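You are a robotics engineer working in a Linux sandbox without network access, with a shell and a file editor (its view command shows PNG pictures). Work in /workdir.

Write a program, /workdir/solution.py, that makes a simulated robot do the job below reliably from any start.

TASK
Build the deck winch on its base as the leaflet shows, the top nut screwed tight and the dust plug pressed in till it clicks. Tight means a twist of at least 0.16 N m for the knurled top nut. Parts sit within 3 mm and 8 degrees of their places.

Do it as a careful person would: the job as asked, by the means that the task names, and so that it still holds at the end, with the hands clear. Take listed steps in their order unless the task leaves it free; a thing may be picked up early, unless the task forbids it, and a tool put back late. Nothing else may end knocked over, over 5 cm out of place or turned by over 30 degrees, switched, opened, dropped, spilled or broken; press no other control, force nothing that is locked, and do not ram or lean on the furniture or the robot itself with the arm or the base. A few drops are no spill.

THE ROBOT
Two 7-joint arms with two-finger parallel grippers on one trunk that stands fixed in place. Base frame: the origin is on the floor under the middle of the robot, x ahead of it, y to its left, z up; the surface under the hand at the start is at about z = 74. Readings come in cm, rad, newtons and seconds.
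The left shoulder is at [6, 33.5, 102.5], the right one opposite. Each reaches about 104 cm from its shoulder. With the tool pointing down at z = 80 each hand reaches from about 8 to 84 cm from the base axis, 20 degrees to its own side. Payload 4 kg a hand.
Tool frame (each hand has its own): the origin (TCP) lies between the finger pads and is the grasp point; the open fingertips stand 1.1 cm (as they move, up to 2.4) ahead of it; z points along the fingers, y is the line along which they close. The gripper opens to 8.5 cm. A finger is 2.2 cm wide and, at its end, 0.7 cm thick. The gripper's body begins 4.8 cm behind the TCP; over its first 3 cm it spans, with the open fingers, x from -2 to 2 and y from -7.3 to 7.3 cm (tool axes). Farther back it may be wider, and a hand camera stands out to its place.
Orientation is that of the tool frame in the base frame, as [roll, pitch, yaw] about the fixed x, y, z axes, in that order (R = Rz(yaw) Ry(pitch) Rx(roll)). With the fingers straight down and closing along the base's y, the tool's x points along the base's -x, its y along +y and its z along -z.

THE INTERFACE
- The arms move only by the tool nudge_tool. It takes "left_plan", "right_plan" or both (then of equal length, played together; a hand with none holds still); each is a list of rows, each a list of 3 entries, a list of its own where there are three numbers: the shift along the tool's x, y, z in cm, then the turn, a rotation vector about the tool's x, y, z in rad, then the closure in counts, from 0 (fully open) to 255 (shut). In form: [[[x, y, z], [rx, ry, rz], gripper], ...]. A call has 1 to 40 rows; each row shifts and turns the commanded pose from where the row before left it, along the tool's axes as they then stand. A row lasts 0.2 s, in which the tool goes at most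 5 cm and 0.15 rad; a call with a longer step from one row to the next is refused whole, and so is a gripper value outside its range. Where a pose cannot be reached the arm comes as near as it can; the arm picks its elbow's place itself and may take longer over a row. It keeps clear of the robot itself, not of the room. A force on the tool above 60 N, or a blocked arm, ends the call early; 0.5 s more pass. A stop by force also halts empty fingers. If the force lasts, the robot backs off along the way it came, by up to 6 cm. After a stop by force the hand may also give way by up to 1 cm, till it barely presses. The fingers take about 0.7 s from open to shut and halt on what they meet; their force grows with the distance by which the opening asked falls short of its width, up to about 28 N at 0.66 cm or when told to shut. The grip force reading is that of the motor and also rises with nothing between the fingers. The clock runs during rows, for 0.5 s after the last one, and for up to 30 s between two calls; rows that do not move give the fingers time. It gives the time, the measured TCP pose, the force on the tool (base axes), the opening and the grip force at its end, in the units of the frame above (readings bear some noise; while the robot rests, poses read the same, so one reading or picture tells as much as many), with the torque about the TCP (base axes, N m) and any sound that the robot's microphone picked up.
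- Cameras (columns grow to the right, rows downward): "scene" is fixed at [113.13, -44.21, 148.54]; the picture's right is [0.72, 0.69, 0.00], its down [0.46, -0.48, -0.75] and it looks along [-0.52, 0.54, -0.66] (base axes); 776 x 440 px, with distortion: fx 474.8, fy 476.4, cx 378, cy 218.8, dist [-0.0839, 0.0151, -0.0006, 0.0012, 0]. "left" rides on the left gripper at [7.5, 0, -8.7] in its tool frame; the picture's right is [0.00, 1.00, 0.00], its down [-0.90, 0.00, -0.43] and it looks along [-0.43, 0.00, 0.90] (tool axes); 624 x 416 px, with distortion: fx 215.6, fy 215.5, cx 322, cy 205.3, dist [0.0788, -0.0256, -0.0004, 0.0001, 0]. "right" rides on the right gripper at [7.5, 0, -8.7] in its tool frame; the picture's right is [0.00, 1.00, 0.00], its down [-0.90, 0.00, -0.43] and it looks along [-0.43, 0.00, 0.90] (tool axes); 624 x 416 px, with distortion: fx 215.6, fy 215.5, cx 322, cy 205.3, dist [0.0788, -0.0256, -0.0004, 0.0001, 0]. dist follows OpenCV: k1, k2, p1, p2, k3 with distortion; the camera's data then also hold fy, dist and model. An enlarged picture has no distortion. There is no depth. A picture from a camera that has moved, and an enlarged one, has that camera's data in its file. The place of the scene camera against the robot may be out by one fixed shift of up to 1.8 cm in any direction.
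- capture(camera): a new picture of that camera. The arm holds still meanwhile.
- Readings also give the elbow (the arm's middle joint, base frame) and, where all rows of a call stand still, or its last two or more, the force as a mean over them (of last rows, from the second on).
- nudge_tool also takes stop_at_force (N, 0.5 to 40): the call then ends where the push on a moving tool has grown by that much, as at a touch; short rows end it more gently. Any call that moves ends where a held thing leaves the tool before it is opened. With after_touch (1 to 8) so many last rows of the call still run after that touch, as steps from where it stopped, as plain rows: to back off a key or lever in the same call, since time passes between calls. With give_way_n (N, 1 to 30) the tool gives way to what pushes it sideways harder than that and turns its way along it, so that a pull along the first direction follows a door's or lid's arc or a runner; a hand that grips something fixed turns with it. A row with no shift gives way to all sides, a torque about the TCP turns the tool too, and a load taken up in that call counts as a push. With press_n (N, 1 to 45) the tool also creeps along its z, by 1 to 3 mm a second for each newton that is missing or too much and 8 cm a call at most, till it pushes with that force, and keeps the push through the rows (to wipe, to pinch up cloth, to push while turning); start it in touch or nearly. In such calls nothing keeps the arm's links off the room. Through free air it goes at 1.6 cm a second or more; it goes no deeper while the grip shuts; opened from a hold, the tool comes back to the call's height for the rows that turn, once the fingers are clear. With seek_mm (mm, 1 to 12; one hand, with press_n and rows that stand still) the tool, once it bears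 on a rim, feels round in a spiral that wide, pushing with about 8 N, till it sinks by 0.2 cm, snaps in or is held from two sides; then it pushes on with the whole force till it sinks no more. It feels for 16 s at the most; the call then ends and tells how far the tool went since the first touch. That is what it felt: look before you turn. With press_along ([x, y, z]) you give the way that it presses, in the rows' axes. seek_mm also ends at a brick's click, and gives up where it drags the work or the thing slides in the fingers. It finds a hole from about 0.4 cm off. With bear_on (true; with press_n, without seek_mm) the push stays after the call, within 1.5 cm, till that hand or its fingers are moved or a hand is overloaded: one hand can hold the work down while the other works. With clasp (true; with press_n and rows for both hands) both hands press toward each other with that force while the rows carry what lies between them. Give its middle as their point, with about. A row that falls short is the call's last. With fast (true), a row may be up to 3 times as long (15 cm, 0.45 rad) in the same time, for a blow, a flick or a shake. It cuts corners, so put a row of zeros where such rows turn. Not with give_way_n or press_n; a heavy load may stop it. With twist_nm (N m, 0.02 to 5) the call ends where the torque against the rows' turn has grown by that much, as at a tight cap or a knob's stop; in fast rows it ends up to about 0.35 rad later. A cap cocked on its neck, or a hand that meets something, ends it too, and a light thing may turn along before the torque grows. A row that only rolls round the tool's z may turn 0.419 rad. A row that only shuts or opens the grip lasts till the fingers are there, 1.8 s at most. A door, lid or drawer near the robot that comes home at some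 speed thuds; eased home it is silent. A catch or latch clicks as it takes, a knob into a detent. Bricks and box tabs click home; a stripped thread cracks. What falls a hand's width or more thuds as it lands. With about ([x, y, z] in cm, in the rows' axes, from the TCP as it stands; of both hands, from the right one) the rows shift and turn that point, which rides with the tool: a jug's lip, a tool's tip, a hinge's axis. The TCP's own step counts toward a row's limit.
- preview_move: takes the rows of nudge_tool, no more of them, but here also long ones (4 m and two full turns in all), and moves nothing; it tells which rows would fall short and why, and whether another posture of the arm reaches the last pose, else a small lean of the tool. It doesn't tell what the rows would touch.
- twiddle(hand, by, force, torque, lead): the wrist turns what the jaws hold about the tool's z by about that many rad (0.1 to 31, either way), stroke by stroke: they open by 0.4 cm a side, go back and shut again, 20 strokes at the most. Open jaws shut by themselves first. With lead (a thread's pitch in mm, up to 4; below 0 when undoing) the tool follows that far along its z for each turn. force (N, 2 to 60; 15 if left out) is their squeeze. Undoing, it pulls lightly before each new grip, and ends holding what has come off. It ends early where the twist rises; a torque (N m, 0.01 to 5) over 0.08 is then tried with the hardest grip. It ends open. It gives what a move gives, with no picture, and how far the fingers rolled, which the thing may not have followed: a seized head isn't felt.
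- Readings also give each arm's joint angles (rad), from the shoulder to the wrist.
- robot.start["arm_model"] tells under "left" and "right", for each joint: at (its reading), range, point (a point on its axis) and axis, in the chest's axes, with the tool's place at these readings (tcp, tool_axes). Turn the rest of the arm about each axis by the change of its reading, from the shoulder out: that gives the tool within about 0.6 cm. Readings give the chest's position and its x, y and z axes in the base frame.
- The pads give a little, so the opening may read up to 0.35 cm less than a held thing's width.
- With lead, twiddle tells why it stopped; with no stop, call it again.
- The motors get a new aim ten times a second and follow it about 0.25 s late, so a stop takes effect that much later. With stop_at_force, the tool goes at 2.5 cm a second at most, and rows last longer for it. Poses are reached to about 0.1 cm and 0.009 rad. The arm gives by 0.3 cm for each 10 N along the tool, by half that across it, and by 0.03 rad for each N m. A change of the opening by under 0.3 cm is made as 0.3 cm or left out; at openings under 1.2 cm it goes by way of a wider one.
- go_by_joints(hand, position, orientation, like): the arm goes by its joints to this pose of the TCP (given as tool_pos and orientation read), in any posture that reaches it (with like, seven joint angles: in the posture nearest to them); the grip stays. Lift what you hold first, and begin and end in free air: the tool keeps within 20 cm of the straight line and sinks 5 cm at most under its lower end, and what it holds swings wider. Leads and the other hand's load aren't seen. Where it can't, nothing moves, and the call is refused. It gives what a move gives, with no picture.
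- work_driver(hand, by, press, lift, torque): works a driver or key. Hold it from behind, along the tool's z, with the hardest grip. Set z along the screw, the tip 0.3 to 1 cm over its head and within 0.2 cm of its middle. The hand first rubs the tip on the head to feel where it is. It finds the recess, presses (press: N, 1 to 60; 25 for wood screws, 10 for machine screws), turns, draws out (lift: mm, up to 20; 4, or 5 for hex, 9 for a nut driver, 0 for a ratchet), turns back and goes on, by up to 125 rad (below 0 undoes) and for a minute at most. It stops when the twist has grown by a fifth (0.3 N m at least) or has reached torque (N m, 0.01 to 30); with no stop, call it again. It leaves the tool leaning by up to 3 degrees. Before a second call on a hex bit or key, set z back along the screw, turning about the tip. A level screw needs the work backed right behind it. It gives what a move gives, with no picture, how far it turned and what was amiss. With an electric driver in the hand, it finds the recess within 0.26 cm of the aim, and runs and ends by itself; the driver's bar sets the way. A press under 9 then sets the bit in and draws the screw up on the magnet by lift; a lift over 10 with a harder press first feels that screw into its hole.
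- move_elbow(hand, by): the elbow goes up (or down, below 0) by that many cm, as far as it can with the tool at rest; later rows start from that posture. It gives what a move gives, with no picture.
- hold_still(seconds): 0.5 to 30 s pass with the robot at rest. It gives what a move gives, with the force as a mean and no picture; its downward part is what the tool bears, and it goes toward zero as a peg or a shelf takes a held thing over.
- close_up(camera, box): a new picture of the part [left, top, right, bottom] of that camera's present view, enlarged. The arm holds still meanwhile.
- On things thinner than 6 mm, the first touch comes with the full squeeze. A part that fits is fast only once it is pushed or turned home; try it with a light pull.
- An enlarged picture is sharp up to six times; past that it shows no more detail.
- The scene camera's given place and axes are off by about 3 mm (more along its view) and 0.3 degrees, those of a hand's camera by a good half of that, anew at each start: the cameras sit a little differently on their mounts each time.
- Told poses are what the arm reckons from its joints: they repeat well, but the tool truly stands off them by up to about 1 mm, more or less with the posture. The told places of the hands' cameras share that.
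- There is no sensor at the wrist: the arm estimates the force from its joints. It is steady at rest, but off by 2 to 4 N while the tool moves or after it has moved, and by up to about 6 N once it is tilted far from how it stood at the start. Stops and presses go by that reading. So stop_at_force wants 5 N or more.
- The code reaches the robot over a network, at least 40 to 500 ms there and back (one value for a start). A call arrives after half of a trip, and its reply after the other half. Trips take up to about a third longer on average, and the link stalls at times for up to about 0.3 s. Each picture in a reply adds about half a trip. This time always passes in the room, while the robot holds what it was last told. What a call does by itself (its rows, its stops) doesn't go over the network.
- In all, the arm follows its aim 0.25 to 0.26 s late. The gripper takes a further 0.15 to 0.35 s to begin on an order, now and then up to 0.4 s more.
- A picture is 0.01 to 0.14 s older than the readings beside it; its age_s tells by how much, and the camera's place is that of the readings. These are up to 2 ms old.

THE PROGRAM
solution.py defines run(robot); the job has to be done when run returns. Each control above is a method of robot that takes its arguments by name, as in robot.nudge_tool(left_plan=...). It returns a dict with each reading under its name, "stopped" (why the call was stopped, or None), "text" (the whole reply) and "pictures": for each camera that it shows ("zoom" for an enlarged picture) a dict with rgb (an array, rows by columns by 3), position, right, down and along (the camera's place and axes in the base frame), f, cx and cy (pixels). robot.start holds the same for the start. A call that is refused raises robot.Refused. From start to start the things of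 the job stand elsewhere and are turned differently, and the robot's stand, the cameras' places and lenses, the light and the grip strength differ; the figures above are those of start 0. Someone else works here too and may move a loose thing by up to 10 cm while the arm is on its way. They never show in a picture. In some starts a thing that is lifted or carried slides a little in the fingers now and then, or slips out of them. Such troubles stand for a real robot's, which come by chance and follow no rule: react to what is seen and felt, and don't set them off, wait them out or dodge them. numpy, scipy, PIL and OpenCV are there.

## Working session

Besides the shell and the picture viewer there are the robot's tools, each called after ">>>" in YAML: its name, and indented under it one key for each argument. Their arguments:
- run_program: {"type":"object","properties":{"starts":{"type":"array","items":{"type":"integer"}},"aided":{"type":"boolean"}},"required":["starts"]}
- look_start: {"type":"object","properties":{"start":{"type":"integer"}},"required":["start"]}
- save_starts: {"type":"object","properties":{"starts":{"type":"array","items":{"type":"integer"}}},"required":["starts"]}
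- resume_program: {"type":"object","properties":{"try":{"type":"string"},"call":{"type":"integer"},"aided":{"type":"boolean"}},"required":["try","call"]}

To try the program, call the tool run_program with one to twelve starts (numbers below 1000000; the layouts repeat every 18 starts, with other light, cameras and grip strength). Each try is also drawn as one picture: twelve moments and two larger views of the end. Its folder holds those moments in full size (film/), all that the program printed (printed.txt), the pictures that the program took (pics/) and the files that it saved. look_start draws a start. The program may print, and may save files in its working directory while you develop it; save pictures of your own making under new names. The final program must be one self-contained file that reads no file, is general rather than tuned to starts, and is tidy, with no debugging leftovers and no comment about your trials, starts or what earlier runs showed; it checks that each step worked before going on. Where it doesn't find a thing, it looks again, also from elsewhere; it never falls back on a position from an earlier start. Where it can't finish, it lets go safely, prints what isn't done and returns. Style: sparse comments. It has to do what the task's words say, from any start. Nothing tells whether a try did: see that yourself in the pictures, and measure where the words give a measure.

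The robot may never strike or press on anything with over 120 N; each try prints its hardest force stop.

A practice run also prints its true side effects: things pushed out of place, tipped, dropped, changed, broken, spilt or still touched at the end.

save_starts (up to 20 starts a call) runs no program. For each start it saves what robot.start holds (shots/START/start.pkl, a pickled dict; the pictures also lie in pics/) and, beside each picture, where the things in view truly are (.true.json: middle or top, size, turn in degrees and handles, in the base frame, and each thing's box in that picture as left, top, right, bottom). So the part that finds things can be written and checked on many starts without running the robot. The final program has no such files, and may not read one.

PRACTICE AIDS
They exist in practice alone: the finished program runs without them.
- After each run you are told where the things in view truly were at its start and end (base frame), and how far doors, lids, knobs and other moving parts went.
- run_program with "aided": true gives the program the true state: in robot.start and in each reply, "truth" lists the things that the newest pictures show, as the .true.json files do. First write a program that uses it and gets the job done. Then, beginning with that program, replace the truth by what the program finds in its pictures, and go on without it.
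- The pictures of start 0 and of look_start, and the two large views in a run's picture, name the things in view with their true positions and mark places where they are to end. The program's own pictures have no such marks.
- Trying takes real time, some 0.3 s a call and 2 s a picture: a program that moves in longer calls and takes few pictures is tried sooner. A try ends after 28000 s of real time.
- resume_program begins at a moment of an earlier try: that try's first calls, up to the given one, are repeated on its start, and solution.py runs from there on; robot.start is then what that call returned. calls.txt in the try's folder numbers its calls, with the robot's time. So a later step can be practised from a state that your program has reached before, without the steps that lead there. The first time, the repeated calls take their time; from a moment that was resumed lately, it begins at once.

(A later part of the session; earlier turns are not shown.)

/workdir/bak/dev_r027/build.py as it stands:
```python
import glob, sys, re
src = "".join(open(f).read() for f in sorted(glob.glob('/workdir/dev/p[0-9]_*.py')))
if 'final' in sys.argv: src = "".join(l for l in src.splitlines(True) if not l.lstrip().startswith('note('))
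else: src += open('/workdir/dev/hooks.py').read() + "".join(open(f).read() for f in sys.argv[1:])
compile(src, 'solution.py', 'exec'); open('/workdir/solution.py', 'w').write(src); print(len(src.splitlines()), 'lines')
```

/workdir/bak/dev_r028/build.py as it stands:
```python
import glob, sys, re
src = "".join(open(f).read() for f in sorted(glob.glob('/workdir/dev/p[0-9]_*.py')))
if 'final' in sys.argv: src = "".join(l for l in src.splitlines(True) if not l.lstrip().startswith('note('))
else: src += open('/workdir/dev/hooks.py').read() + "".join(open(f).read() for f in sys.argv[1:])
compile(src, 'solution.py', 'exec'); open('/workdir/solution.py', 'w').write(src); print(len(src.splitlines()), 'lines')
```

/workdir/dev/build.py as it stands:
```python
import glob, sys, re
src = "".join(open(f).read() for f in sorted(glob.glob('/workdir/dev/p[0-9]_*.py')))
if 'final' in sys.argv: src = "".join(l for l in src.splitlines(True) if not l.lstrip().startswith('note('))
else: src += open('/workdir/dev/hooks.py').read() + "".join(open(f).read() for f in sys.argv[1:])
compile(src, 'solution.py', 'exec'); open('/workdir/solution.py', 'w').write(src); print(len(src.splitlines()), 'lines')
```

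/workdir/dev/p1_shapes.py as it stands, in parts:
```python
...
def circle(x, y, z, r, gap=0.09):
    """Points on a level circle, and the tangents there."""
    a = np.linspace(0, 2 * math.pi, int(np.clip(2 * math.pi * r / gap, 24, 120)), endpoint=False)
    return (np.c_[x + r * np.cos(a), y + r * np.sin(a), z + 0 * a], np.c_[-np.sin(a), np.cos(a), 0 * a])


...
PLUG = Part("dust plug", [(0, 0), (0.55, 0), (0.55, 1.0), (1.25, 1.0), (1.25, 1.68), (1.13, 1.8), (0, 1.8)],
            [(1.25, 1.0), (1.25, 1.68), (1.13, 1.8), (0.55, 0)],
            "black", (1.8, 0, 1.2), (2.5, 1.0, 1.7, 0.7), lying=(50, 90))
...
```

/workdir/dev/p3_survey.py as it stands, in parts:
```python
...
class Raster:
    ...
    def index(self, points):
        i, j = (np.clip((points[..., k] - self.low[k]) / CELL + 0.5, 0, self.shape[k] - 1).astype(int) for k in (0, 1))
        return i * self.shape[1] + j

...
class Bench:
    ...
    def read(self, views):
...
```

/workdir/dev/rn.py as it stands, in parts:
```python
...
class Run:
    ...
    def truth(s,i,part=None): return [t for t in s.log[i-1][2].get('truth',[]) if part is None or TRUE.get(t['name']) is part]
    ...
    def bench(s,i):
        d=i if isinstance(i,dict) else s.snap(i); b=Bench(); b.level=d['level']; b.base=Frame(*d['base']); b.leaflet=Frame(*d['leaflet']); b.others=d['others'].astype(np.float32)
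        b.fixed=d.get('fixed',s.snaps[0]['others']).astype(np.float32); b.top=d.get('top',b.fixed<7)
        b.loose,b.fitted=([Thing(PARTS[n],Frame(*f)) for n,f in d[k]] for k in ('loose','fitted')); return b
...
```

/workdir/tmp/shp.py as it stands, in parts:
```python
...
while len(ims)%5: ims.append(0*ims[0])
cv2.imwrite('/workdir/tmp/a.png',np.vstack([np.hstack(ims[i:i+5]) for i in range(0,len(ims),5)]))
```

```bash
cd /workdir; cat dev/p4_plan.py
```

```text
# ---------------------------------------------------------------- planning

SLACK = 1.0
TRAVEL, LOW = 8.0, 2.0
STRETCH = 71.8
PLUMB = 4 * DEG
YAWS = np.arange(0, 360, 15) * DEG


def hand_points(boxes, pad_gap, gap):
    """Points on the faces of the hand's boxes."""
    points = []
    for i, (low, high) in enumerate(boxes):
        step = pad_gap if i < 2 else gap if i < 14 else 1.3
        grow = 0.4 * (i >= 16)
        axes = [np.linspace(a - grow, b + grow, math.ceil((b - a + 2 * grow) / step) + 1) for a, b in zip(low, high)]
        grid = np.stack(np.meshgrid(*axes, indexing="ij"), 3)
        if i < 2:
            corner = grid - np.clip(grid, low + [0.5, 0, 0], high - [0.5, 0, 0.5])
            grid -= corner * (1 - 0.5 / np.maximum(np.linalg.norm(corner, axis=3, keepdims=True), 0.5))
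        skin = np.ones(grid.shape[:3], bool)
        skin[1:-1, 1:-1, 1:-1] = False
        points.append(grid[skin])
    return np.concatenate(points)


@functools.lru_cache(None)
def underside(width, opening, tilt):
    """The lowest points of a tilted hand about its TCP, as it shuts on or lets go of that width."""
    boxes, shut = hand_boxes(opening), hand_boxes(width)
    boxes[:14, 1, 2], boxes[8:14] = shut[:14, 1, 2], shut[8:14]
    points = hand_points(boxes, 0.4, 0.7) @ attitude(0, tilt).T
    return lowest(points, np.where(points[:, 2:] < 3, 0.2, 0.7))


class Grip:
    """A way to hold a part: the tool's tilt and the TCP's offset from the foot while the part stands upright."""

    def __init__(self, part, tilt, offset, cost=0.0, jaws=None):
        self.part, self.tilt, self.offset, self.cost = part, tilt, np.array(offset, float), cost
        self.width, self.opening = jaws or (part.width, part.width + SLACK)

    def amended(self, tilt, offset):
        return Grip(self.part, tilt, offset, self.cost, (self.width, self.opening))

    def pose(self, foot, yaw, lean=0.0):
        return np.r_[foot + leaning(yaw, lean) @ self.offset, yaw, self.tilt + lean]

    def held(self):
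        """The part's frame in the tool's."""
        return Frame(self.offset, attitude(0, self.tilt)).inverse()


@functools.lru_cache(None)
def grips(part):
    """Grips from above, then those from the side and from below that serve to turn a fallen part."""
    found, (low, high), tip = [], part.band, tip_ahead(part.width)
    for tilt in np.array([-60, -48, -36, -24, -12, 0, 12, 24, 33, 41, 48, 60]) * DEG:
        for aside, up in itertools.product((-0.7, -0.35, 0, 0.35, 0.7), (0, 0.2, 0.42, 0.6, 0.9)):
            height = part.pad_end + up + 0.5 + aside * math.sin(tilt) + 0.6 * abs(math.sin(tilt))
            z = np.linspace(low, high, 20) - height
            x = aside + z * math.sin(tilt)
            inside = bite(x, 0.5 + z * math.cos(tilt))
            met = inside > 0.1
            if met.mean() > 0.3 and (inside.max() > 0.37 or part is WASHER):
                cost = 4 * (1 - met.mean()) + 8 * (0.5 - inside.max()) + 1.5 * abs(x[met].mean()) + up
                found.append(Grip(part, tilt, EZ * height - attitude(0, tilt) @ [aside, 0, tip - 0.5], cost))
    for tilt in np.array([-135, -120, -105, -90, -75, 75, 90, 105, 120, 135]) * DEG:
        for aside, depth in itertools.product((-0.8, -0.4, 0, 0.4, 0.8), (0.2, 0.3, 0.5, 0.9)):
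            offset = EZ * (low + high) / 2 - attitude(0, tilt) @ [aside, 0, tip - depth]
            found.append(Grip(part, tilt, offset, 4 + 2 * abs(aside) - 3 * depth))
    # A lying pin is so low that slanted pads reach it with a corner only.
    for side, tilt, height in itertools.product((-1, 1), (36, 48, 60), (1.6, 1.9, 2.2)) if part is PIN else ():
        offset = [0.19 * side, 0, height] - attitude(0, side * tilt * DEG) @ [0.6 * side, 0, tip - 0.5]
        found.append(Grip(part, side * tilt * DEG, offset, 5 + height))
    return found


def stances(thing):
    """A thing's place as (foot, yaws of the jaws, lean, cost), in each way that it can be read."""
    part, foot, axis, found = thing.part, thing.frame.o, thing.frame.R[:, 2], []
    ends = [(foot, axis), (foot + axis * part.height, -axis)]
    for foot, axis in [end for end in ends if end[1][2] > -0.5] if part.two_way else ends[:1]:
        if abs(axis[2]) > math.cos(PLUMB):
            found += [(foot, YAWS, lean, 0) for lean in ([0] if axis[2] > 0 else [-math.pi, math.pi])]
            continue
        for off, back in itertools.product((-50, -25, -8, 0, 8, 25, 50, 90), (0, 180)):
            yaw = math.atan2(axis[1], axis[0]) + (off + back) * DEG
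            x, y, z = rot(-EZ * yaw) @ axis
            if abs(y) < 0.18:
                centred = foot + rot(EZ * yaw) @ EY * y * np.mean(part.band)
                found.append((centred, np.array([yaw]), math.atan2(x, z), 25 * abs(y)))
    return found


def free_poses(room, grip, places):
    """The poses of a grip at a place in which the hand touches nothing else, and what each costs."""
    poses, costs = np.zeros((0, 5)), np.zeros(0)
    for foot, yaws, lean, cost in places:
        tilt = grip.tilt + lean
        if abs(tilt) > 65 * DEG:
            continue
        offset = rot(EY * lean) @ grip.offset
        x, y, z = np.r_[[offset], underside(grip.width, grip.opening, round(tilt, 2)) + offset].T
        c, s = np.cos(yaws)[:, None], np.sin(yaws)[:, None]
        points = np.stack([c * x - s * y, s * x + c * y, 0 * c + z], 2) + foot
        gaps = (room.clearance(points[:, 1:]) > np.array([[0.06], [0.12], [0.16], [0.16]])).sum(0)
        poses = np.r_[poses, np.c_[points[:, 0], yaws, 0 * yaws + tilt][gaps > 0]]
        costs = np.r_[costs, np.array([0, 3.0, 1.0, 0.3, 0])[gaps[gaps > 0]] + tilt ** 2 + cost]
    return poses, costs


class Chain:
    """An arm's kinematics."""

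    def __init__(self, start, name):
        model = start["arm_model"][name]
        self.chest = Frame(start["chest position"], np.array(start["chest axes"], float).T)
        self.at, self.points = np.array(model["at"], float), np.array(model["point"], float)
        self.axes = np.array([np.array(a) / norm(a) for a in model["axis"]])
        self.tool = Frame(model["tcp"], np.array(model["tool_axes"], float).T)
        self.low, self.high = np.array(model["range"], float).T
        self.shoulder, self.hand = self.chest(self.points[1]), norm(self.points[5] - self.tool.o)
        self.spin = -np.sign(self.axes[6] @ self.tool.R[:, 2])

    def forward(self, joints):
        R, o, points, axes = self.chest.R, self.chest.o, [], []
        for point, axis, turn in zip(self.points, self.axes, joints - self.at):
            points.append(R @ point + o)
            axes.append(R @ axis)
            R = R @ rot(axis * turn)
            o = points[-1] - R @ point
        return Frame(o, R) @ self.tool, np.array(points), np.array(axes)

    def span(self, poses):
        """The distance from shoulder to wrist that poses ask for."""
        yaw, tilt = poses[..., 3], poses[..., 4]
        back = np.stack([np.cos(yaw) * np.sin(tilt), np.sin(yaw) * np.sin(tilt), np.cos(tilt)], -1)
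        return np.linalg.norm(poses[..., :3] + self.hand * back - self.shoulder, axis=-1)

    def swivel(self, joints):
        """How far the elbow has swung out of its highest place."""
        shoulder, elbow, wrist = self.forward(joints)[1][1::2]
        a, b = np.cross(wrist - shoulder, [elbow - shoulder, EZ])
        return math.atan2(norm(np.cross(a, b)), a @ b)

    def leeway(self, joints, room):
        """How far the arm is from its joints' ends, a wry posture and the leaflet, as shares of what is wanted."""
        points = self.forward(joints)[1]
        links = np.concatenate([np.linspace(points[a], points[b], 8) for a, b in ((1, 3), (3, 5), (5, 6))])
        angles = np.r_[np.minimum(joints - self.low, self.high - joints), 1.4 - abs(joints[4]), 1.2 - self.swivel(joints)]
        return np.r_[angles / 0.1, room.off_leaflet(links) / 7]

    def track(self, joints, poses, room):
        """The joints after following poses; None where that leaves the arm too little leeway."""
        least = np.minimum(self.leeway(joints, room) - 0.1, 1)
        for pose in resample(poses, 3.0, 0.15, False):
            goal = tool_frame(pose)
            for _ in range(2):
                tool, points, axes = self.forward(joints)
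                J = np.r_[np.cross(axes, tool.o - points).T / 100, axes.T]
                miss = np.r_[(goal.o - tool.o) / 100, rotvec(goal.R @ tool.R.T)]
                joints = joints + J.T @ np.linalg.solve(J @ J.T + 1e-6 * np.eye(6), miss)
            if (self.leeway(joints, room) < least).any():
                return None
        return joints


def resample(poses, step, turn, eased=True):
    """Poses along a path, its start left out, at most a step or a turn apart."""
    moves = np.diff(poses, axis=0)
    effort = np.maximum(np.linalg.norm(moves[:, :3], axis=1) / step, np.hypot(moves[:, 3], moves[:, 4]) / turn)
    done, n = np.r_[0, np.cumsum(effort + 1e-9)], math.ceil(effort.sum() + 1e-6) + 2 * eased
    pace = np.minimum(np.minimum(np.arange(n) + 1, n - np.arange(n)) / (3 if eased else 1), 1)
    return np.stack([np.interp(np.cumsum(pace) / pace.sum() * done[-1], done, column) for column in poses.T], 1)


def raised(pose, by):
    return pose + [0, 0, by, 0, 0]


def bulk(width, grip=None):
    """Points of the hand and of what it holds, in the tool's frame."""
    points = hand_points(hand_boxes(width), 1.2, 1.6)
    return points if grip is None else np.r_[points, grip.held()(grip.part.cloud[::11])]


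def safe_heights(room, points, poses, floor=TRAVEL):
    clouds = np.stack([tool_frame(pose)(points) for pose in poses])
    clear = np.minimum(room.clearance(clouds)[-1] - 1.0, clouds[..., 2].min(1) - room.level - floor)
    return poses[:, 2] - clear


def arch(room, points, corners, low):
    """Poses along a path at heights that clear all: without a dip, or low, so that a part cannot fall far."""
    poses = np.r_[corners[:1], resample(corners, 2.0, 0.15, False)]
    z, i = safe_heights(room, points, poses, LOW if low else TRAVEL), 0
    z[[0, -1]] = np.maximum(z[[0, -1]], corners[[0, -1], 2])
    if low:
        z = (z - 2.5 * np.maximum(abs(np.arange(len(z))[:, None] - np.arange(len(z))) - 1, 0)).max(1)
    while not low and i < len(z) - 1:
        k = i + 1 + np.argmax((z[i + 1:] - z[i]) / np.arange(1, len(z) - i))
        z[i:k + 1], i = np.linspace(z[i], z[k], k + 1 - i), k
    poses[:, 2] = z
    return poses


def route(chain, joints, room, points, start, goal, low=False, tries=40):
    """A way up from one pose, across and down to another, as (the poses across, the joints at the goal)."""
    chance, ways = np.random.default_rng(0), []
    for attempt in range(tries):
        via = start + (goal - start) * np.clip(chance.uniform(-0.2, 1.2, 5), 0, 1)[[0, 0, 0, 3, 4]]
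        via += chance.normal(size=5) * [6, 6, 0, 0, 0.25] * (attempt > tries / 4)
        poses = arch(room, points, np.array([start, via, goal] if attempt else [start, goal]), low)
        climb = poses[:, 2].max() - max(poses[0, 2], poses[-1, 2])
        if chain.span(np.r_[poses, [goal]]).max() < max(STRETCH, min(chain.span(start) + 1, STRETCH + 1.4)):
            ways.append((len(poses) + climb + low * (poses[:, 2] - start[2]).sum() / 4, attempt, poses))
        if attempt == tries - 1 or (attempt == 0 and climb < (2 if low else 7)):
            for _, _, poses in sorted(ways)[:8]:
                end = chain.track(joints, np.r_[[start], poses, [goal]], room)
                if end is not None:
                    return poses, end
            ways = []
    return route(chain, joints, room, points, start, goal) if low else None


class Seat(Thing):
    """Where a part is to go, and how much higher it stands as it begins to enter."""

    def __init__(self, part, frame, entry=0.0):
        super().__init__(part, frame)
        self.entry = entry

    def holds(self, thing):
        upright = thing.frame.R[2, 2]
        return norm(thing.middle() - self.middle()) < 0.45 and max(upright, -upright * self.part.two_way) > 0.98


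Carry = collections.namedtuple("Carry", "cost arm thing grip pick seat put slide", defaults=(None, None, ZERO))


def behind_post(bench, seat, yaws):
    """Whether the post would hide a seat beside it from the hand's camera."""
    x, y, _ = seat.frame.o - bench.base.o
    return (1 < math.hypot(x, y) < 5) & (np.cos(yaws - math.atan2(y, x)) > 0.75)


def grazes(thing, grip, pose):
    """Whether the open hand would touch a thing itself on its way down to a pose."""
    points = tool_frame(pose).inverse()(some(thing.points(), 300) - np.arange(0, 8, 0.7)[:, None, None] * EZ)
    return any(((points > low - 0.15) & (points < high + 0.15)).all(2).any() for low, high in hand_boxes(grip.opening))


def repeats(bench, thing, poses):
    """What poses cost for being like those that have failed on a thing."""
    return sum(5 * (np.cos(2 * (poses[:, 3] - old[3])) > 0.7) / (1 + 3 * abs(poses[:, 4] - old[4]))
               for old in bench.missed(thing))


def carries(arms, bench, thing, seat):
    """Ways to take a thing to a seat, the best first."""
    found, room, here, there = [], bench.room(thing), stances(thing), stances(seat)
    # A ring's own width keeps the fingers off the post that it goes down.
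    seat_room = bench.room(thing, post=False) if seat.entry and thing.part in (WASHER, BEARING, SPACER) else room
    for grip in grips(thing.part):
        picks, pick_costs = free_poses(room, grip, here)
        puts, put_costs = free_poses(seat_room, grip, there if len(picks) else [])
        put_costs += 8 * behind_post(bench, seat, puts[:, 3])
        pick_costs += repeats(bench, thing, picks)
        for arm in arms if len(puts) else ():
            (a, a_cost), (b, b_cost) = arm.judge(picks, TRAVEL), arm.judge(puts, max(seat.entry + 1.5, 4))
            cost = ((pick_costs + a_cost + 0.15 * abs(a[:, 3] - arm.pose()[3]))[:, None] + put_costs + b_cost
                    + 0.3 * abs(a[:, 3:4] - b[:, 3]) + grip.cost + 0.3 * arm.parked)
            for i in np.argsort(cost.min(1))[:4]:
                j = cost[i].argmin()
                if cost[i, j] < 100:
                    found.append(Carry(cost[i, j], arm, thing, grip, a[i], seat, b[j]))
    return sorted(found, key=lambda carry: carry.cost)


def best_carry(arms, bench, thing, seat):
    """The best of those ways that the arm can follow."""
    failed, whole, room = [], bench.room(), bench.room(thing)
    for carry in carries(arms, bench, thing, seat):
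        arm, key = carry.arm, np.r_[carry.arm.side, carry.pick[3:], carry.put[3]]
        untried = len(failed) < 12 and all(norm(key - other) > 0.4 for other in failed)
        if untried and not (grazes(thing, carry.grip, carry.pick) or grazes(seat, carry.grip, carry.put)):
            there = arm.way(whole, bulk(carry.grip.opening), carry.pick)
            if there and route(arm.chain, there[1], room, bulk(carry.grip.width, carry.grip), carry.pick, carry.put):
                return carry
            failed.append(key)
    return None


def free_seats(arms, bench, thing, lying):
    """Bare places on the bench, those first that lie well for the arms, the thing and the base."""
    raster, part = bench.raster, thing.part
    bare = np.uint8(bench.room(thing).heights[0].reshape(raster.shape) < bench.level + 0.1)
    free = cv2.distanceTransform(bare, cv2.DIST_L2, 5) * CELL - (part.size if lying else part.radius)
    spans = np.sort([np.linalg.norm(raster.xy - arm.chain.shoulder[:2], axis=2) for arm in arms], 0)
    ways = sum(np.linalg.norm(raster.xy - point[:2], axis=2) for point in (thing.frame.o, bench.base.o))
    score = 50 + np.minimum(free, 6) - 0.06 * ways - 0.3 * abs(spans[0] - 52) - 0.1 * np.maximum(spans[-1] - 68, 0)
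    attitudes = [leaning(heading, lean) for lean in part.lying for heading in YAWS[::6]] if lying else [np.eye(3)]
    for xy, _ in itertools.islice(raster.peaks(score * (free > 2.5), 1, 8), 4 if lying else 8):
        for R in attitudes:
            foot = np.r_[xy - R[:2, 2] * part.height / 2, bench.level - (part.cloud @ R[2]).min()]
            yield Seat(part, Frame(foot, R))


def first_carry(arms, bench, things, seat):
    """Straight to the seat if any of the things can go so; else to a place from which it can go on."""
    direct = [carry for carry in (best_carry(arms, bench, thing, seat) for thing in things) if carry]
    if direct:
        return min(direct, key=lambda carry: carry.cost)
    for lying, thing in itertools.product((False, True), things):
        found, place = [], thing.frame
        for stop in free_seats(arms, bench, thing, lying):
            first = best_carry(arms, bench, thing, stop)
            onward = Seat(thing.part, Frame(np.r_[stop.frame.o[:2], bench.level])) if lying else seat
            thing.frame = stop.frame
            second = first and best_carry(arms, bench, thing, onward)
            thing.frame = place
            found += [(first.cost + second.cost, first)] if second else []
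            if len(found) == 3:
                break
        if found:
            return min(found, key=lambda pair: pair[0])[1]
    return None


def pinch_costs(points, tcps, width):
    """How badly the pads would hold a thing's points from each of several TCPs, all in the tool's axes."""
    x, _, z = np.moveaxis(tcps + EZ * tip_ahead(width), -1, 0)[..., None]
    cost, contacts = 0.5 * abs(x[..., 0]), []
    for y in (points[:, 1].min(), points[:, 1].max()):
        face = some(points[abs(points[:, 1] - y) < 0.06], 60)
        inside = bite(face[:, 0] - x, z - face[:, 2])
        met = np.maximum(inside - 0.25, 1e-6)
        contacts.append(met @ face[:, ::2] / met.sum(-1, keepdims=True))
        cost += 100 * (inside.max(-1) < 0.27) - 8 * inside.max(-1) - (inside > 0.25).mean(-1)
    skew = np.linalg.norm(contacts[0] - contacts[1], axis=-1) / width
    return cost + 10 * skew + 100 * (skew > 0.3) + abs(contacts[0][..., 0])


def any_pinch(arms, bench, thing):
    """For a thing that lies too close to others for its own grips: a carry to nowhere in any grip that lifts it.

    Where it lies against a wall, the fingers come down off the wall and slide up to it.
    """
    room, middle, points, found = bench.room(thing), thing.middle(), thing.points(), []
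    foot, size = np.r_[middle[:2], points[:, 2].min()], thing.part.size
    yaws = math.atan2(thing.frame.R[1, 2], thing.frame.R[0, 2]) + np.arange(0, 360, 10) * DEG
    for yaw, tilt in itertools.product(yaws, np.arange(-45, 46, 15) * DEG):
        R, ahead = attitude(yaw, tilt), rot(EZ * yaw) @ EX
        local = (points - middle) @ R
        low, high = local[:, 1].min(), local[:, 1].max()
        width = round(high - low, 1)
        if width > OPEN - SLACK:
            continue
        # Places across the thing, each as deep as two gaps allow and then higher.
        across = np.linspace(-1, 1, 41)[:, None] * (size + 1.2) * ahead
        places = middle + R @ [0, (low + high) / 2, -tip_ahead(width)] + across
        clear = room.clearance(places[:, None] + underside(width, width + 0.6, round(tilt, 2)) @ rot(EZ * yaw).T)
        rises = np.maximum([[0.07], [0.13]] - clear[:2], -size - 0.5) + np.linspace(0, size, 5)[:, None, None]
        tcps = places + rises[..., None] * EZ
        for slide in (0, -0.6, 0.6):
            cost = pinch_costs(local, (tcps + slide * ahead - middle) @ R, width) + [[1.5], [0]] + 8 * abs(slide)
            if cost.min() < 50:
                offset = (tcps.reshape(-1, 3)[cost.argmin()] - foot) @ rot(EZ * yaw)
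                grip = Grip(thing.part, tilt, offset, cost.min(), (width, width + 0.6))
                poses, costs = free_poses(room, grip, [(foot, np.array([yaw]), 0, grip.cost)])
                costs += repeats(bench, thing, poses)
                for arm in arms if len(poses) else ():
                    (pose,), (awkward,) = arm.judge(poses, TRAVEL)
                    found.append(Carry(costs[0] + awkward, arm, thing, grip, pose, slide=slide * ahead))
    for carry in sorted(found, key=lambda carry: carry.cost)[:20]:
        arm = carry.arm
        if carry.cost < 100 and arm.way(bench.room(), bulk(carry.grip.opening), carry.pick):
            return carry
    return None
```

```bash
cd /workdir; cat dev/p5_arm.py; cat dev/hooks.py; cat tmp/t72.py; cat tmp/t95.py
```

```text
# ---------------------------------------------------------------- the arms

ALOFT, PARK = 106.0, (42, 47, 60, 0)


class Link:
    """The robot, with its latest readings."""

    def __init__(self, robot):
        self.robot, self.readings, self.clicked = robot, robot.start, False

    def call(self, control, **arguments):
        try:
            reply = getattr(self.robot, control)(**arguments)
        except self.robot.Refused as refusal:
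            raise Trouble(f"{control} was refused: {refusal}") from refusal
        if "left_tool_pos" in reply:
            self.readings = reply
        self.clicked |= any(word in str(reply.get("heard")) for word in ("snap", "click"))
        return reply


class Arm:
    def __init__(self, link, name):
        self.link, self.name, self.side = link, name, SIDE[name]
        self.chain, self.lens = Chain(link.readings, name), link.readings["pictures"][name]
        self.mount, self.calibration = self.told_mount(self.lens), 0.0
        self.closure, self.parked, self.grip = 0, False, None
        self.turned = 0.0, self.joints()[6]
        self.mid_yaw = self.pose()[3] - self.chain.spin * self.joints()[6]

    def reading(self, key):
        return self.link.readings[f"{self.name}_{key}"]

    def joints(self):
        return np.array(self.reading("joint angles"), float)

    def frame(self):
        roll, pitch, yaw = self.reading("orientation")
        return Frame(self.reading("tool_pos"), rot(EZ * yaw) @ rot(EY * pitch) @ rot(EX * roll))

    def pose(self):
        """The yaw counts whole turns, which the last joint tells."""
        frame, joint = self.frame(), self.joints()[6]
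        guess = self.turned[0] + self.chain.spin * (joint - self.turned[1])
        self.turned = guess + wrap(math.atan2(-frame.R[0, 1], frame.R[1, 1]) - guess), joint
        return np.r_[frame.o, self.turned[0], math.atan2(frame.R[2, 0], -frame.R[2, 2])]

    def judge(self, poses, lift):
        """Poses with their yaws in this arm's range, and how awkward each is for it."""
        poses = poses.copy()
        off = wrap(poses[:, 3] - self.mid_yaw)
        poses[:, 3] = self.mid_yaw + off
        span = np.maximum(self.chain.span(poses), self.chain.span(raised(poses, lift)))
        across = -self.side * poses[:, 1]
        cost = (np.maximum(span - 66, 0) ** 2 / 20 + 3 * np.maximum(abs(off) - 2.3, 0) + np.maximum(across, 0) / 15
                + np.maximum(42 - span, 0) / 4)
        return poses, cost + 1000 * ((span > STRETCH - 0.2) | (across > 28))

    def width(self):
        return float(self.reading("grip_width"))

    def foot(self):
        """Where the foot of the held part is."""
        pose = self.pose()
        return pose[:3] - leaning(pose[3], pose[4] - self.grip.tilt) @ self.grip.offset

    def call(self, control, **arguments):
        reply = self.link.call(control, **arguments)
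        self.pose()
        if self.grip and ("left the tool" in (reply["stopped"] or "") or self.width() < self.grip.width - 0.6):
            raise Trouble(f"the {self.release().name} left the fingers", where=self.pose()[:3])
        return reply

    def move(self, poses, step=4.0, settle=False, touch=None):
        """Follows poses. With `touch` it ends at a push of so many newtons, and tells whether it did."""
        self.parked = False
        poses = np.r_[[self.pose()], np.reshape(poses, (-1, 5))]
        turn = 0.1 if self.grip else 0.135
        path = resample(poses, step, turn, touch is None)
        if len(path) > 37:
            halves = np.array_split(resample(poses, step, turn, False), 2)
            return self.move(halves[0], step, False, touch) or self.move(halves[1], step, settle, touch)
        rows, frame = [], self.frame()
        for goal in map(tool_frame, path):
            change = frame.inverse() @ goal
            twist = rotvec(change.R) * 0.148 / max(norm(rotvec(change.R)), 0.148)
            frame = frame @ Frame(change.o, rot(twist))
            rows.append([change.o.tolist(), twist.tolist(), self.closure])
        rows += [[[0, 0, 0], [0, 0, 0], self.closure]] * (3 * settle)
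        reply = self.call("nudge_tool", **{f"{self.name}_plan": rows}, **({"stop_at_force": touch} if touch else {}))
        if reply["stopped"] and not touch:
            raise Trouble(f"the {self.name} arm was stopped: {reply['stopped']}")
        if not reply["stopped"] and not touch and norm(self.pose()[:3] - path[-1, :3]) > 1.0:
            raise Trouble(f"the {self.name} arm fell short")
        return bool(reply["stopped"])

    def open_to(self, width):
        self.closure = int(np.clip(round((OPEN - width) / 0.0336), 0, 255))

    def jaws(self, width):
        self.open_to(width)
        self.call("nudge_tool", **{f"{self.name}_plan": [[[0, 0, 0], [0, 0, 0], self.closure]]})

    def release(self):
        grip, self.grip = self.grip, None
        self.jaws(grip.opening)
        return grip.part

    def lift(self, by, step=1.0, **how):
        return self.move(raised(self.pose(), by), step, **how)

    def raise_elbow(self):
        if self.chain.swivel(self.joints()) > 20 * DEG:
            self.call("move_elbow", hand=self.name, by=30)
            note("elbow", self.name, self.chain.swivel(self.joints()) / DEG, self.joints())

    def back_off(self, room, points):
        """A short step to where the arm has more play: up, with the wrist drawn in."""
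        pose = self.pose()
        inward = (self.chain.shoulder - pose[:3]) / norm(self.chain.shoulder - pose[:3])
        steps = pose + [np.r_[a * inward + b * EZ, 0, c] for a, b, c in itertools.product((0, 1.5), (2, 0), (0, -0.1, 0.1))]
        clear = room.clearance(np.stack([tool_frame(step)(points) for step in steps]))[1]
        self.move(steps[np.argmax(np.minimum(clear, 20) - np.maximum(self.chain.span(steps) - 69, 0))], 1.0, touch=12)
        self.raise_elbow()

    def way(self, room, points, goal, low=False):
        return route(self.chain, self.joints(), room, points, self.pose(), goal, low)

    def travel(self, room, *goals, opening=None):
        """Goes up and across till the hand is over the first goal within reach; empty jaws open on the way."""
        points = bulk(self.width(), self.grip) if opening is None else np.r_[bulk(self.width()), bulk(opening)]
        for _ in range(4):
            way = next(filter(None, (self.way(room, points, goal, bool(self.grip)) for goal in goals)), None)
            if way:
                break
            note("BACK OFF", self.name, self.pose(), goals)
            self.back_off(room, points)
        else:
            raise Trouble(f"the {self.name} arm has no free way")
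        step = 2.5 if self.grip else 4.0
        if way[0][0, 2] > self.pose()[2] + 0.2:
            self.move(way[0][0], step)
        if opening is not None:
            self.open_to(opening)
        self.move(way[0], step, settle=True)

    def told_mount(self, picture):
        axes = np.stack([picture[key] for key in ("right", "down", "along")], 1)
        mount = self.frame().inverse() @ Frame(picture["position"], axes)
        return Frame(mount.o, rot(rotvec(mount.R)))

    def picture(self, point=None, half=None):
        """The whole view, or the part of it that reaches `half` above and below a point in the tool's frame."""
        if point is None:
            return self.link.call("capture", camera=self.name)["pictures"][self.name]
        lens, (x, y, z) = self.lens, self.mount.inverse()(point)
        rows, columns = lens["rgb"].shape[:2]
        bulge = lens["f"] / z * (1 + lens["dist"][0] * (x * x + y * y) / z ** 2)
        size = np.clip(half * lens["f"] / z, rows / 12, rows / 2) * np.array([columns / rows, 1])
        middle = np.clip([lens["cx"] + bulge * x, lens["cy"] + bulge * y], size, [columns, rows] - size)
        box = [int(round(v)) for v in np.r_[middle - size, middle + size]]
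        return self.link.call("close_up", camera=self.name, box=box)["pictures"]["zoom"]

    def look(self, point, half):
        tool = self.frame()
        return View(self.picture(tool.inverse()(point), half), tool @ self.mount, tool, self.width())

    def calibrate(self):
        """Finds where the camera truly sits, from the open pads in its picture."""
        picture = self.picture([0, 0, 0], 4.5)
        mount = self.told_mount(picture)
        view, pads = View(picture, mount), pad_edges(OPEN)
        frame, support = best_of(fit([view], pads, Frame(mount.R[:, 2] * depth), shifts(*mount.R.T), 0.5)
                                 for depth in (-0.6, -0.3, 0, 0.3, 0.6))
        note("calibrate", self.name, frame.o, support)
        if support > self.calibration:
            self.mount, self.calibration = mount.moved(-frame.o), support

    def aloft(self, x, y, yaw, tilt):
        """A pose above all that is on the bench, given for the left arm and mirrored for the right."""
        return np.array([x, y * self.side, ALOFT, yaw * DEG * self.side, tilt * DEG])

    def park(self, room=None):
        if not self.parked:
            if room is not None:
                self.travel(room, self.aloft(*PARK))
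            self.move(self.aloft(*PARK))
            self.raise_elbow()
            self.parked = True


import pickle, traceback, gzip
np.set_printoptions(precision=2, suppress=True, linewidth=200)
LOG, SNAPS, JOB = [], [], []
NOTES = open("notes.txt", "w")
def note(*a):
    print(f"[{len(LOG)}]", *[f"{x:.2f}" if isinstance(x, (float, np.floating)) else x for x in a], file=NOTES, flush=True)
class Logger:
    def __init__(s, robot): s.robot, s.start, s.Refused = robot, robot.start, robot.Refused
    def __getattr__(s, name):
        def call(**k):
            r = getattr(s.robot, name)(**k)
            LOG.append((name, k, {a: b for a, b in r.items() if a != "pictures"}, {c: {a: b for a, b in p.items() if a != "rgb"} for c, p in r.get("pictures", {}).items()}))
            odd = [a for a in r if "reach" in a or a == "heard"]
            if odd or (r.get("stopped") and "stop_at_force" not in k): note("  *", name, r.get("stopped"), {a: r[a] for a in odd})
            return r
        return call
def snap(label, **more):
    job = JOB[0]; b = job.bench
    fr = lambda f: None if f is None else (f.o.copy(), f.R.copy())
    th = lambda ts: [(t.part.name, fr(t.frame)) for t in ts]
    h = lambda m: None if m is None else m.astype(np.float16)
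    SNAPS.append(dict(more, call=len(LOG), label=label, done=job.done, level=b.level, base=fr(b.base), leaflet=fr(b.leaflet),
                      others=h(b.others), fixed=h(b.fixed), top=b.top, loose=th(b.loose), fitted=th(b.fitted),
                      arms=[dict(mount=fr(a.mount), calibration=a.calibration, closure=a.closure, parked=a.parked, turned=a.turned, mid_yaw=a.mid_yaw, joints=a.joints(),
                                 grip=a.grip and (a.grip.part.name, a.grip.tilt, a.grip.offset)) for a in job.arms]))
def hook(cls, name):
    def deco(outer):
        inner = getattr(cls, name)
        setattr(cls, name, lambda s, *a, **k: outer(inner, s, *a, **k))
    return deco
TRUE = {'gear pin': PIN, 'winch gear': GEAR, 'thrust washer': WASHER, 'roller bearing': BEARING, 'bearing spacer': SPACER, 'drive shaft': SHAFT, 'winch drum': DRUM, 'knurled top nut': NUT, 'dust plug': PLUG}
def true_of(part, n=1):
    seen = {tuple(t['centre']): t['tilt'] for l in [l for l in LOG if l[3]][-n:] for t in l[2].get('truth', []) if TRUE.get(t['name']) is part}
    return list(seen.items())
@hook(Job, "__init__")
def _(inner, s, robot): JOB.append(s); inner(s, robot)
@hook(Job, "pick_for")
def _(inner, s, seat): snap("pick_for", seat=(seat.part.name, seat.frame.o, seat.entry)); return inner(s, seat)
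@hook(Arm, "look")
def _(inner, s, *a):
    v = inner(s, *a); v.call = len(LOG); return v
@hook(Bench, "identify")
def _(inner, s, views, seat, point):
    snap("identify", views=[v.call for v in views], seat=(seat.part.name, seat.frame.o, seat.entry), point=point)
    like, t = inner(s, views, seat, point)
    note("identify", seat.part.name, "at", point.round(0), "->", like, t and t.middle(), t and round(math.acos(np.clip(t.frame.R[2, 2], -1, 1)) / DEG), "true", true_of(seat.part, 3))
    return like, t
_run = run
def run(robot):
    try: _run(Logger(robot))
    except Exception: traceback.print_exc(file=__import__("sys").stdout); traceback.print_exc(file=NOTES)
    finally:
        pickle.dump(LOG, open("log.pkl", "wb"))
        note("clock", [l[2]["clock"] for l in LOG if "clock" in l[2]][-1:])
        st = {k: v for k, v in robot.start.items() if k != "pictures"}
        st["pictures"] = {c: {a: b for a, b in p.items() if a != "rgb"} for c, p in robot.start.get("pictures", {}).items()}
        pickle.dump((st, SNAPS), gzip.open("snaps.pkl.gz", "wb"))
exec(open('/workdir/tmp/dry.py').read().split("if __name__")[0])
cv2.setNumThreads(1)
def note(*a):
    if a[0]=='take':
        g=a[7]; 
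        if a[5]>9 or a[-1]!='direct': print('   ',a[1],a[2],'cost %.1f'%a[5],g.round(2),round(a[8]),a[10].round(),a[-1])
    elif a[0] in('BACK OFF','TROUBLE'): print('   ',*a)
for s in eval(sys.argv[1]): dry(s); sys.stdout.flush()
"""order of hiding places at recorded searches: rank of the first place within 8 cm of the truth"""
exec(open('/workdir/dev/rn.py').read())
import re
for d in sorted(glob.glob('runs/02[68]_*')):
    R=Run(d[5:]); out=[]
    drops=[(int(l[1:l.index(']')]),np.array(re.findall(r'\[([^\]]*)\]',l)[-1].split(),float)) for l in R.notes if 'TROUBLE' in l and ('induced' in l or 'left the fingers' in l)]
    for k,(c,near) in enumerate(drops):
        end=drops[k+1][0] if k+1<len(drops) else 9999
        sns=[s for s in R.snaps if s['label']=='identify' and c<s['call']<min(c+50,end)]
        if not sns: continue
        sn=sns[0]; b=R.bench(sn); seat=seat_of(sn)
        true={tuple(x['centre']) for i in R.file if c<i<=sn['call'] for x in R.truth(i,seat.part)}
        true=[np.array(t) for t in true if all(norm(np.array(t)-o.middle())>1 for o in b.loose+b.fitted if o.part is seat.part)]
        if not true: continue
        done=[]
        for p in b.hiding_places(seat,near):
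            if all(norm(p-o)>5 for o in done): done.append(p)
        r=[i for i,p in enumerate(done) if norm((p-true[0])[:2])<8]
        out.append('%s:%s/%d(%.0f)'%(seat.part.name[-5:],r[0] if r else '-',len(done),norm((true[0]-near)[:2])))
    print(d[5:],*out)
```

```bash
cd /workdir; (time python3 tmp/t72.py "range(0,18,3)") > tmp/dry1.txt 2>&1 & 
cd /workdir; timeout 500 python3 tmp/t95.py; wait; tail -40 tmp/dry1.txt; cat dev/rn.py
```

```text
026_start48 r pin:0/11(5) gear:0/10(5) aring:0/11(10) aring:3/13(13) shaft:3/12(17)  plug:0/13(5)
026_start49 r pin:0/11(1) shaft:0/11(10)
026_start50 r pin:0/10(3) r pin:0/13(7) drum:1/10(18)
026_start51 r pin:0/12(3) r pin:0/11(7) shaft:2/12(15)  plug:0/12(6)
026_start52 gear:0/15(5) drum:1/12(23)
026_start53 r pin:0/12(4) shaft:0/12(3)  plug:-/12(17)
026_start54 r pin:0/13(6) r pin:0/11(8)
026_start55 r pin:0/12(3) r pin:0/12(8) shaft:0/13(9)
026_start56 shaft:2/12(15) drum:0/14(5)
026_start57 aring:-/10(143) shaft:3/12(16)
026_start58 r pin:0/11(5)  plug:-/12(21)
026_start59 r pin:0/10(5) shaft:8/12(10) p nut:1/11(1)  plug:0/15(5)
028_start60 r pin:3/10(9)
028_start61 r pin:0/11(4) r pin:0/12(6)
028_start62 r pin:0/14(3) r pin:1/12(8)
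028_start63 r pin:0/11(1)
028_start64 r pin:0/14(0) r pin:4/14(10)
028_start65
028_start66 r pin:0/11(5) r pin:0/12(6)
028_start67 r pin:0/12(2) r pin:0/14(4)
layout 0 calls 243 clock 444 cpu 7.3
   elbow right 28 1
layout 3 calls 250 clock 468 cpu 7.2
   elbow right 21 1
    gear left cost 0.9 [0.   0.   2.64] 0 [60.  0.] 
layout 6 calls 267 clock 497 cpu 8.8
   elbow right 20 1
layout 9 calls 246 clock 445 cpu 6.6
   elbow right 31 1
layout 12 calls 246 clock 452 cpu 6.5
   elbow left 22 1
   elbow right 23 1
layout 15 calls 242 clock 424 cpu 6.6

real	0m43.686s
user	0m42.446s
sys	0m1.216s
"""access to a dev run: snapshots and views by call number"""
exec(open('/workdir/dev/off.py').read())
import gzip
PARTS={p.name:p for p in COUNTS}
TRUE={'gear pin':PIN,'winch gear':GEAR,'thrust washer':WASHER,'roller bearing':BEARING,'bearing spacer':SPACER,'drive shaft':SHAFT,'winch drum':DRUM,'knurled top nut':NUT,'dust plug':PLUG}
class Run:
    def __init__(s,name):
        s.dir='/workdir/runs/'+name; s.log=pickle.load(open(s.dir+'/log.pkl','rb')); s.start,s.snaps=pickle.load(gzip.open(s.dir+'/snaps.pkl.gz'))
        files=sorted((f for f in glob.glob(s.dir+'/pics/*.png') if not f.split('/')[-1].startswith('000')),key=lambda f:int(f.split('/')[-1].split('_')[0])); s.file={}; s.last={}; last=None
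        for i,(n,k,r,p) in enumerate(s.log,1):
            if 'left_tool_pos' in r: last=r
            if p: s.file[i]=files.pop(0)
            s.last[i]=last
        s.mount={h:Frame(*a['mount']) for h,a in zip(SIDE,s.snaps[-1]['arms'])}
        import os
        s.notes=open(s.dir+('/notes.txt' if os.path.exists(s.dir+'/notes.txt') else '/printed.txt')).read().splitlines()
    def view(s,i):
        h=s.log[i-1][1]['camera']; r=s.last[i]; tool=Frame(r[h+'_tool_pos'],euler(r[h+'_orientation']))
        return View(load(s.file[i][:-4]),tool@s.mount[h],tool,r[h+'_grip_width'])
    def truth(s,i,part=None): return [t for t in s.log[i-1][2].get('truth',[]) if part is None or TRUE.get(t['name']) is part]
    def snap(s,i): return [d for d in s.snaps if d['call']<=i][-1]
    def bench(s,i):
        d=i if isinstance(i,dict) else s.snap(i); b=Bench(); b.level=d['level']; b.base=Frame(*d['base']); b.leaflet=Frame(*d['leaflet']); b.others=d['others'].astype(np.float32)
        b.fixed=d.get('fixed',s.snaps[0]['others']).astype(np.float32); b.top=d.get('top',b.fixed<7)
        b.loose,b.fitted=([Thing(PARTS[n],Frame(*f)) for n,f in d[k]] for k in ('loose','fitted')); return b
def seat_of(d): n,o,e=d['seat']; return Seat(PARTS[n],Frame(o),e)
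def tilt_of(t): return round(math.acos(np.clip(t.frame.R[2,2],-1,1))/DEG)
```

```bash
cd /workdir; for s in 53 58; do echo == $s; grep -n "DROP dust" -A 14 runs/026_start$s/notes.txt | cut -c1-200; done; cat > tmp/t96.py <<'E'
exec(open('/workdir/dev/rn.py').read())
for name in ('026_start53','026_start58'):
    R=Run(name)
    sns=[s for s in R.snaps if s['label']=='identify' and s['seat'][0]=='dust plug']
    sn=sns[0]; b=R.bench(sn)
    true={tuple(x['centre']) for i in R.file if sn['call']-60<i<=sn['call'] for x in R.truth(i,PLUG)}
    print(name,sn['call'],true,b.base.o,b.leaflet.o)
    for t in true:
        k=b.raster.index(np.array(t)); i,j=np.unravel_index(k,b.raster.shape)
        print(t,'top',b.top[i,j],'others',b.others[i-5:i+6,j-5:j+6].max(),'fixed',b.fixed[i-5:i+6,j-5:j+6].max())
    im=np.dstack([np.clip(b.others*80,0,255),np.clip(b.fixed*80,0,255),b.top*60]).astype(np.uint8)
    for t in true:
        i,j=np.unravel_index(b.raster.index(np.array(t)),b.raster.shape); cv2.circle(im,(int(j),int(i)),12,(255,255,255),1)
    cv2.imwrite('tmp/m_%s.png'%name,im[::-1,::-1,::-1])
cv2.imwrite('tmp/a.png',np.concatenate([cv2.imread('tmp/m_%s.png'%n) for n in ('026_start53','026_start58')],1))
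E
python3 tmp/t96.py
```

```text
== 53
910:[2373] DROP dust plug from [ 2.32  4.66 12.32] tip -3.05
911-[2374] TROUBLE induced drop [57.13 -6.61 90.54]
912-[2402] survey [('dust plug', [69.6, 5.7, 74.0])]
913-[2402] take dust plug left [69.62  5.7  74.94] cost 1.99 grip [0.4  0.   3.19] 12.00 pick [105.  12.] put [56.89 -6.65 88.68] [105.  12.] direct
914-[2404]  look [ 0.04 -0.03  0.  ] 7.41 0.27
915-[2411]   * move_elbow None {'left hand out of reach, approached as far as the arm can': 'row 1'}
916-[2411] elbow left 23.10 [ 0.48  1.09  0.48  0.74 -0.52  1.36 -1.71]
917-[2411] identify dust plug at [70.  6. 75.] -> 0.33 [69.38  5.62 75.05] 49 true [((69.4, 5.6, 74.9), 50)]
918-[2411] take dust plug left [69.38  5.62 75.05] cost 3.20 grip [1.48 0.   2.87] 60.00 pick [207.83  10.65] put [55.71 -7.77 88.37] [210.  60.] direct
919-[2413]  look [ 0.07 -0.02  0.  ] 1.52 0.59
920-[2415]  down [-0.02  0.07  0.09 -0.    0.  ] False [1.7, 2.3, 2.7] deeper 0
921-[2416]  shut 2.49 [-0.02  0.06 -0.02 -0.    0.  ] [1.6, 2.5, 2.7]
922-[2421]  hold [-0.04 -0.   -0.06] -0.67 0.65 0.65
923-[2421]  base [ 0.01  0.05 -0.01] 0.52
924-[2423]  sink [0.02 0.05 0.06] False [1.1, 2.1, 8.4] 2.49
== 58
201:[620] DROP dust plug from [ 1.49  3.45 13.18] tip -2.08
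202-[621]   * nudge_tool None {'heard': 'thud'}
203-[621] TROUBLE induced drop [ 61.65 -11.32  90.66]
204-[649] survey [('dust plug', [64.7, 9.0, 74.0])]
205-[649] take dust plug right [64.74  9.03 74.94] cost 2.25 grip [0.4  0.   3.19] 12.00 pick [-135.   12.] put [ 61.69 -12.32  88.68] [-135.   12.] direct
206-[651]  look [0.33 0.14 0.  ] 3.75 0.22
207-[661]   * move_elbow None {'left hand out of reach, approached as far as the arm can': 'row 1'}
208-[661] elbow left 15.60 [ 0.45  0.98  0.35  0.97 -0.39  1.26 -1.17]
209-[661] identify dust plug at [65.  9. 75.] -> 0.34 [64.98  9.18 75.04] 50 true [((65.0, 9.2, 74.9), 50)]
210-[661] take dust plug right [64.98  9.18 75.04] cost 4.58 grip [0.   0.   3.11] 0.00 pick [-147.18   49.55] put [ 61.98 -12.04  88.6 ] [-135.    0.] direct
211-[665]  look [-0.01  0.09  0.  ] 0.61 0.60
212-[667]  down [0.02 0.   0.03 0.   0.  ] False [-2.3, 4.0, 1.3] deeper 0
213-[668]  shut 2.50 [0.01 0.   0.05 0.   0.  ] [-2.5, 3.9, 1.6]
214-[673]  hold [ 0.07 -0.   -0.  ] 0.23 0.55 0.55
215-[673]  base [ 0.03  0.03 -0.05] 0.53
026_start53 2411 {(69.4, 5.6, 74.9), (65.4, 9.4, 74.9)} [56.994 -7.035 74.042] [81.197 -5.197 74.042]
(69.4, 5.6, 74.9) top True others 0.0 fixed 0.0
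(65.4, 9.4, 74.9) top True others 0.0 fixed 0.0
026_start58 661 {(65.0, 9.2, 74.9), (78.0, 24.2, 74.9)} [ 61.975 -12.039  74.038] [ 85.888 -15.172  74.038]
(65.0, 9.2, 74.9) top True others 0.0 fixed 0.0
(78.0, 24.2, 74.9) top True others 0.0 fixed 0.0
```

```bash
cd /workdir; cat > dev/h_rest.py <<'E'
# practice only: drops of all parts but the pins
PATIENCE, DROP_SHARE = 8, {2: .4, 3: .4, 4: .5, 5: .25, 6: .3, 7: .25, 8: .6, 9: .3, 10: .4, 11: 1.0}
E
python3 dev/build.py dev/h_drop.py dev/h_rest.py; mkdir -p bak/dev_r029; cp dev/*.py bak/dev_r029/
```

```text
1897 lines
```

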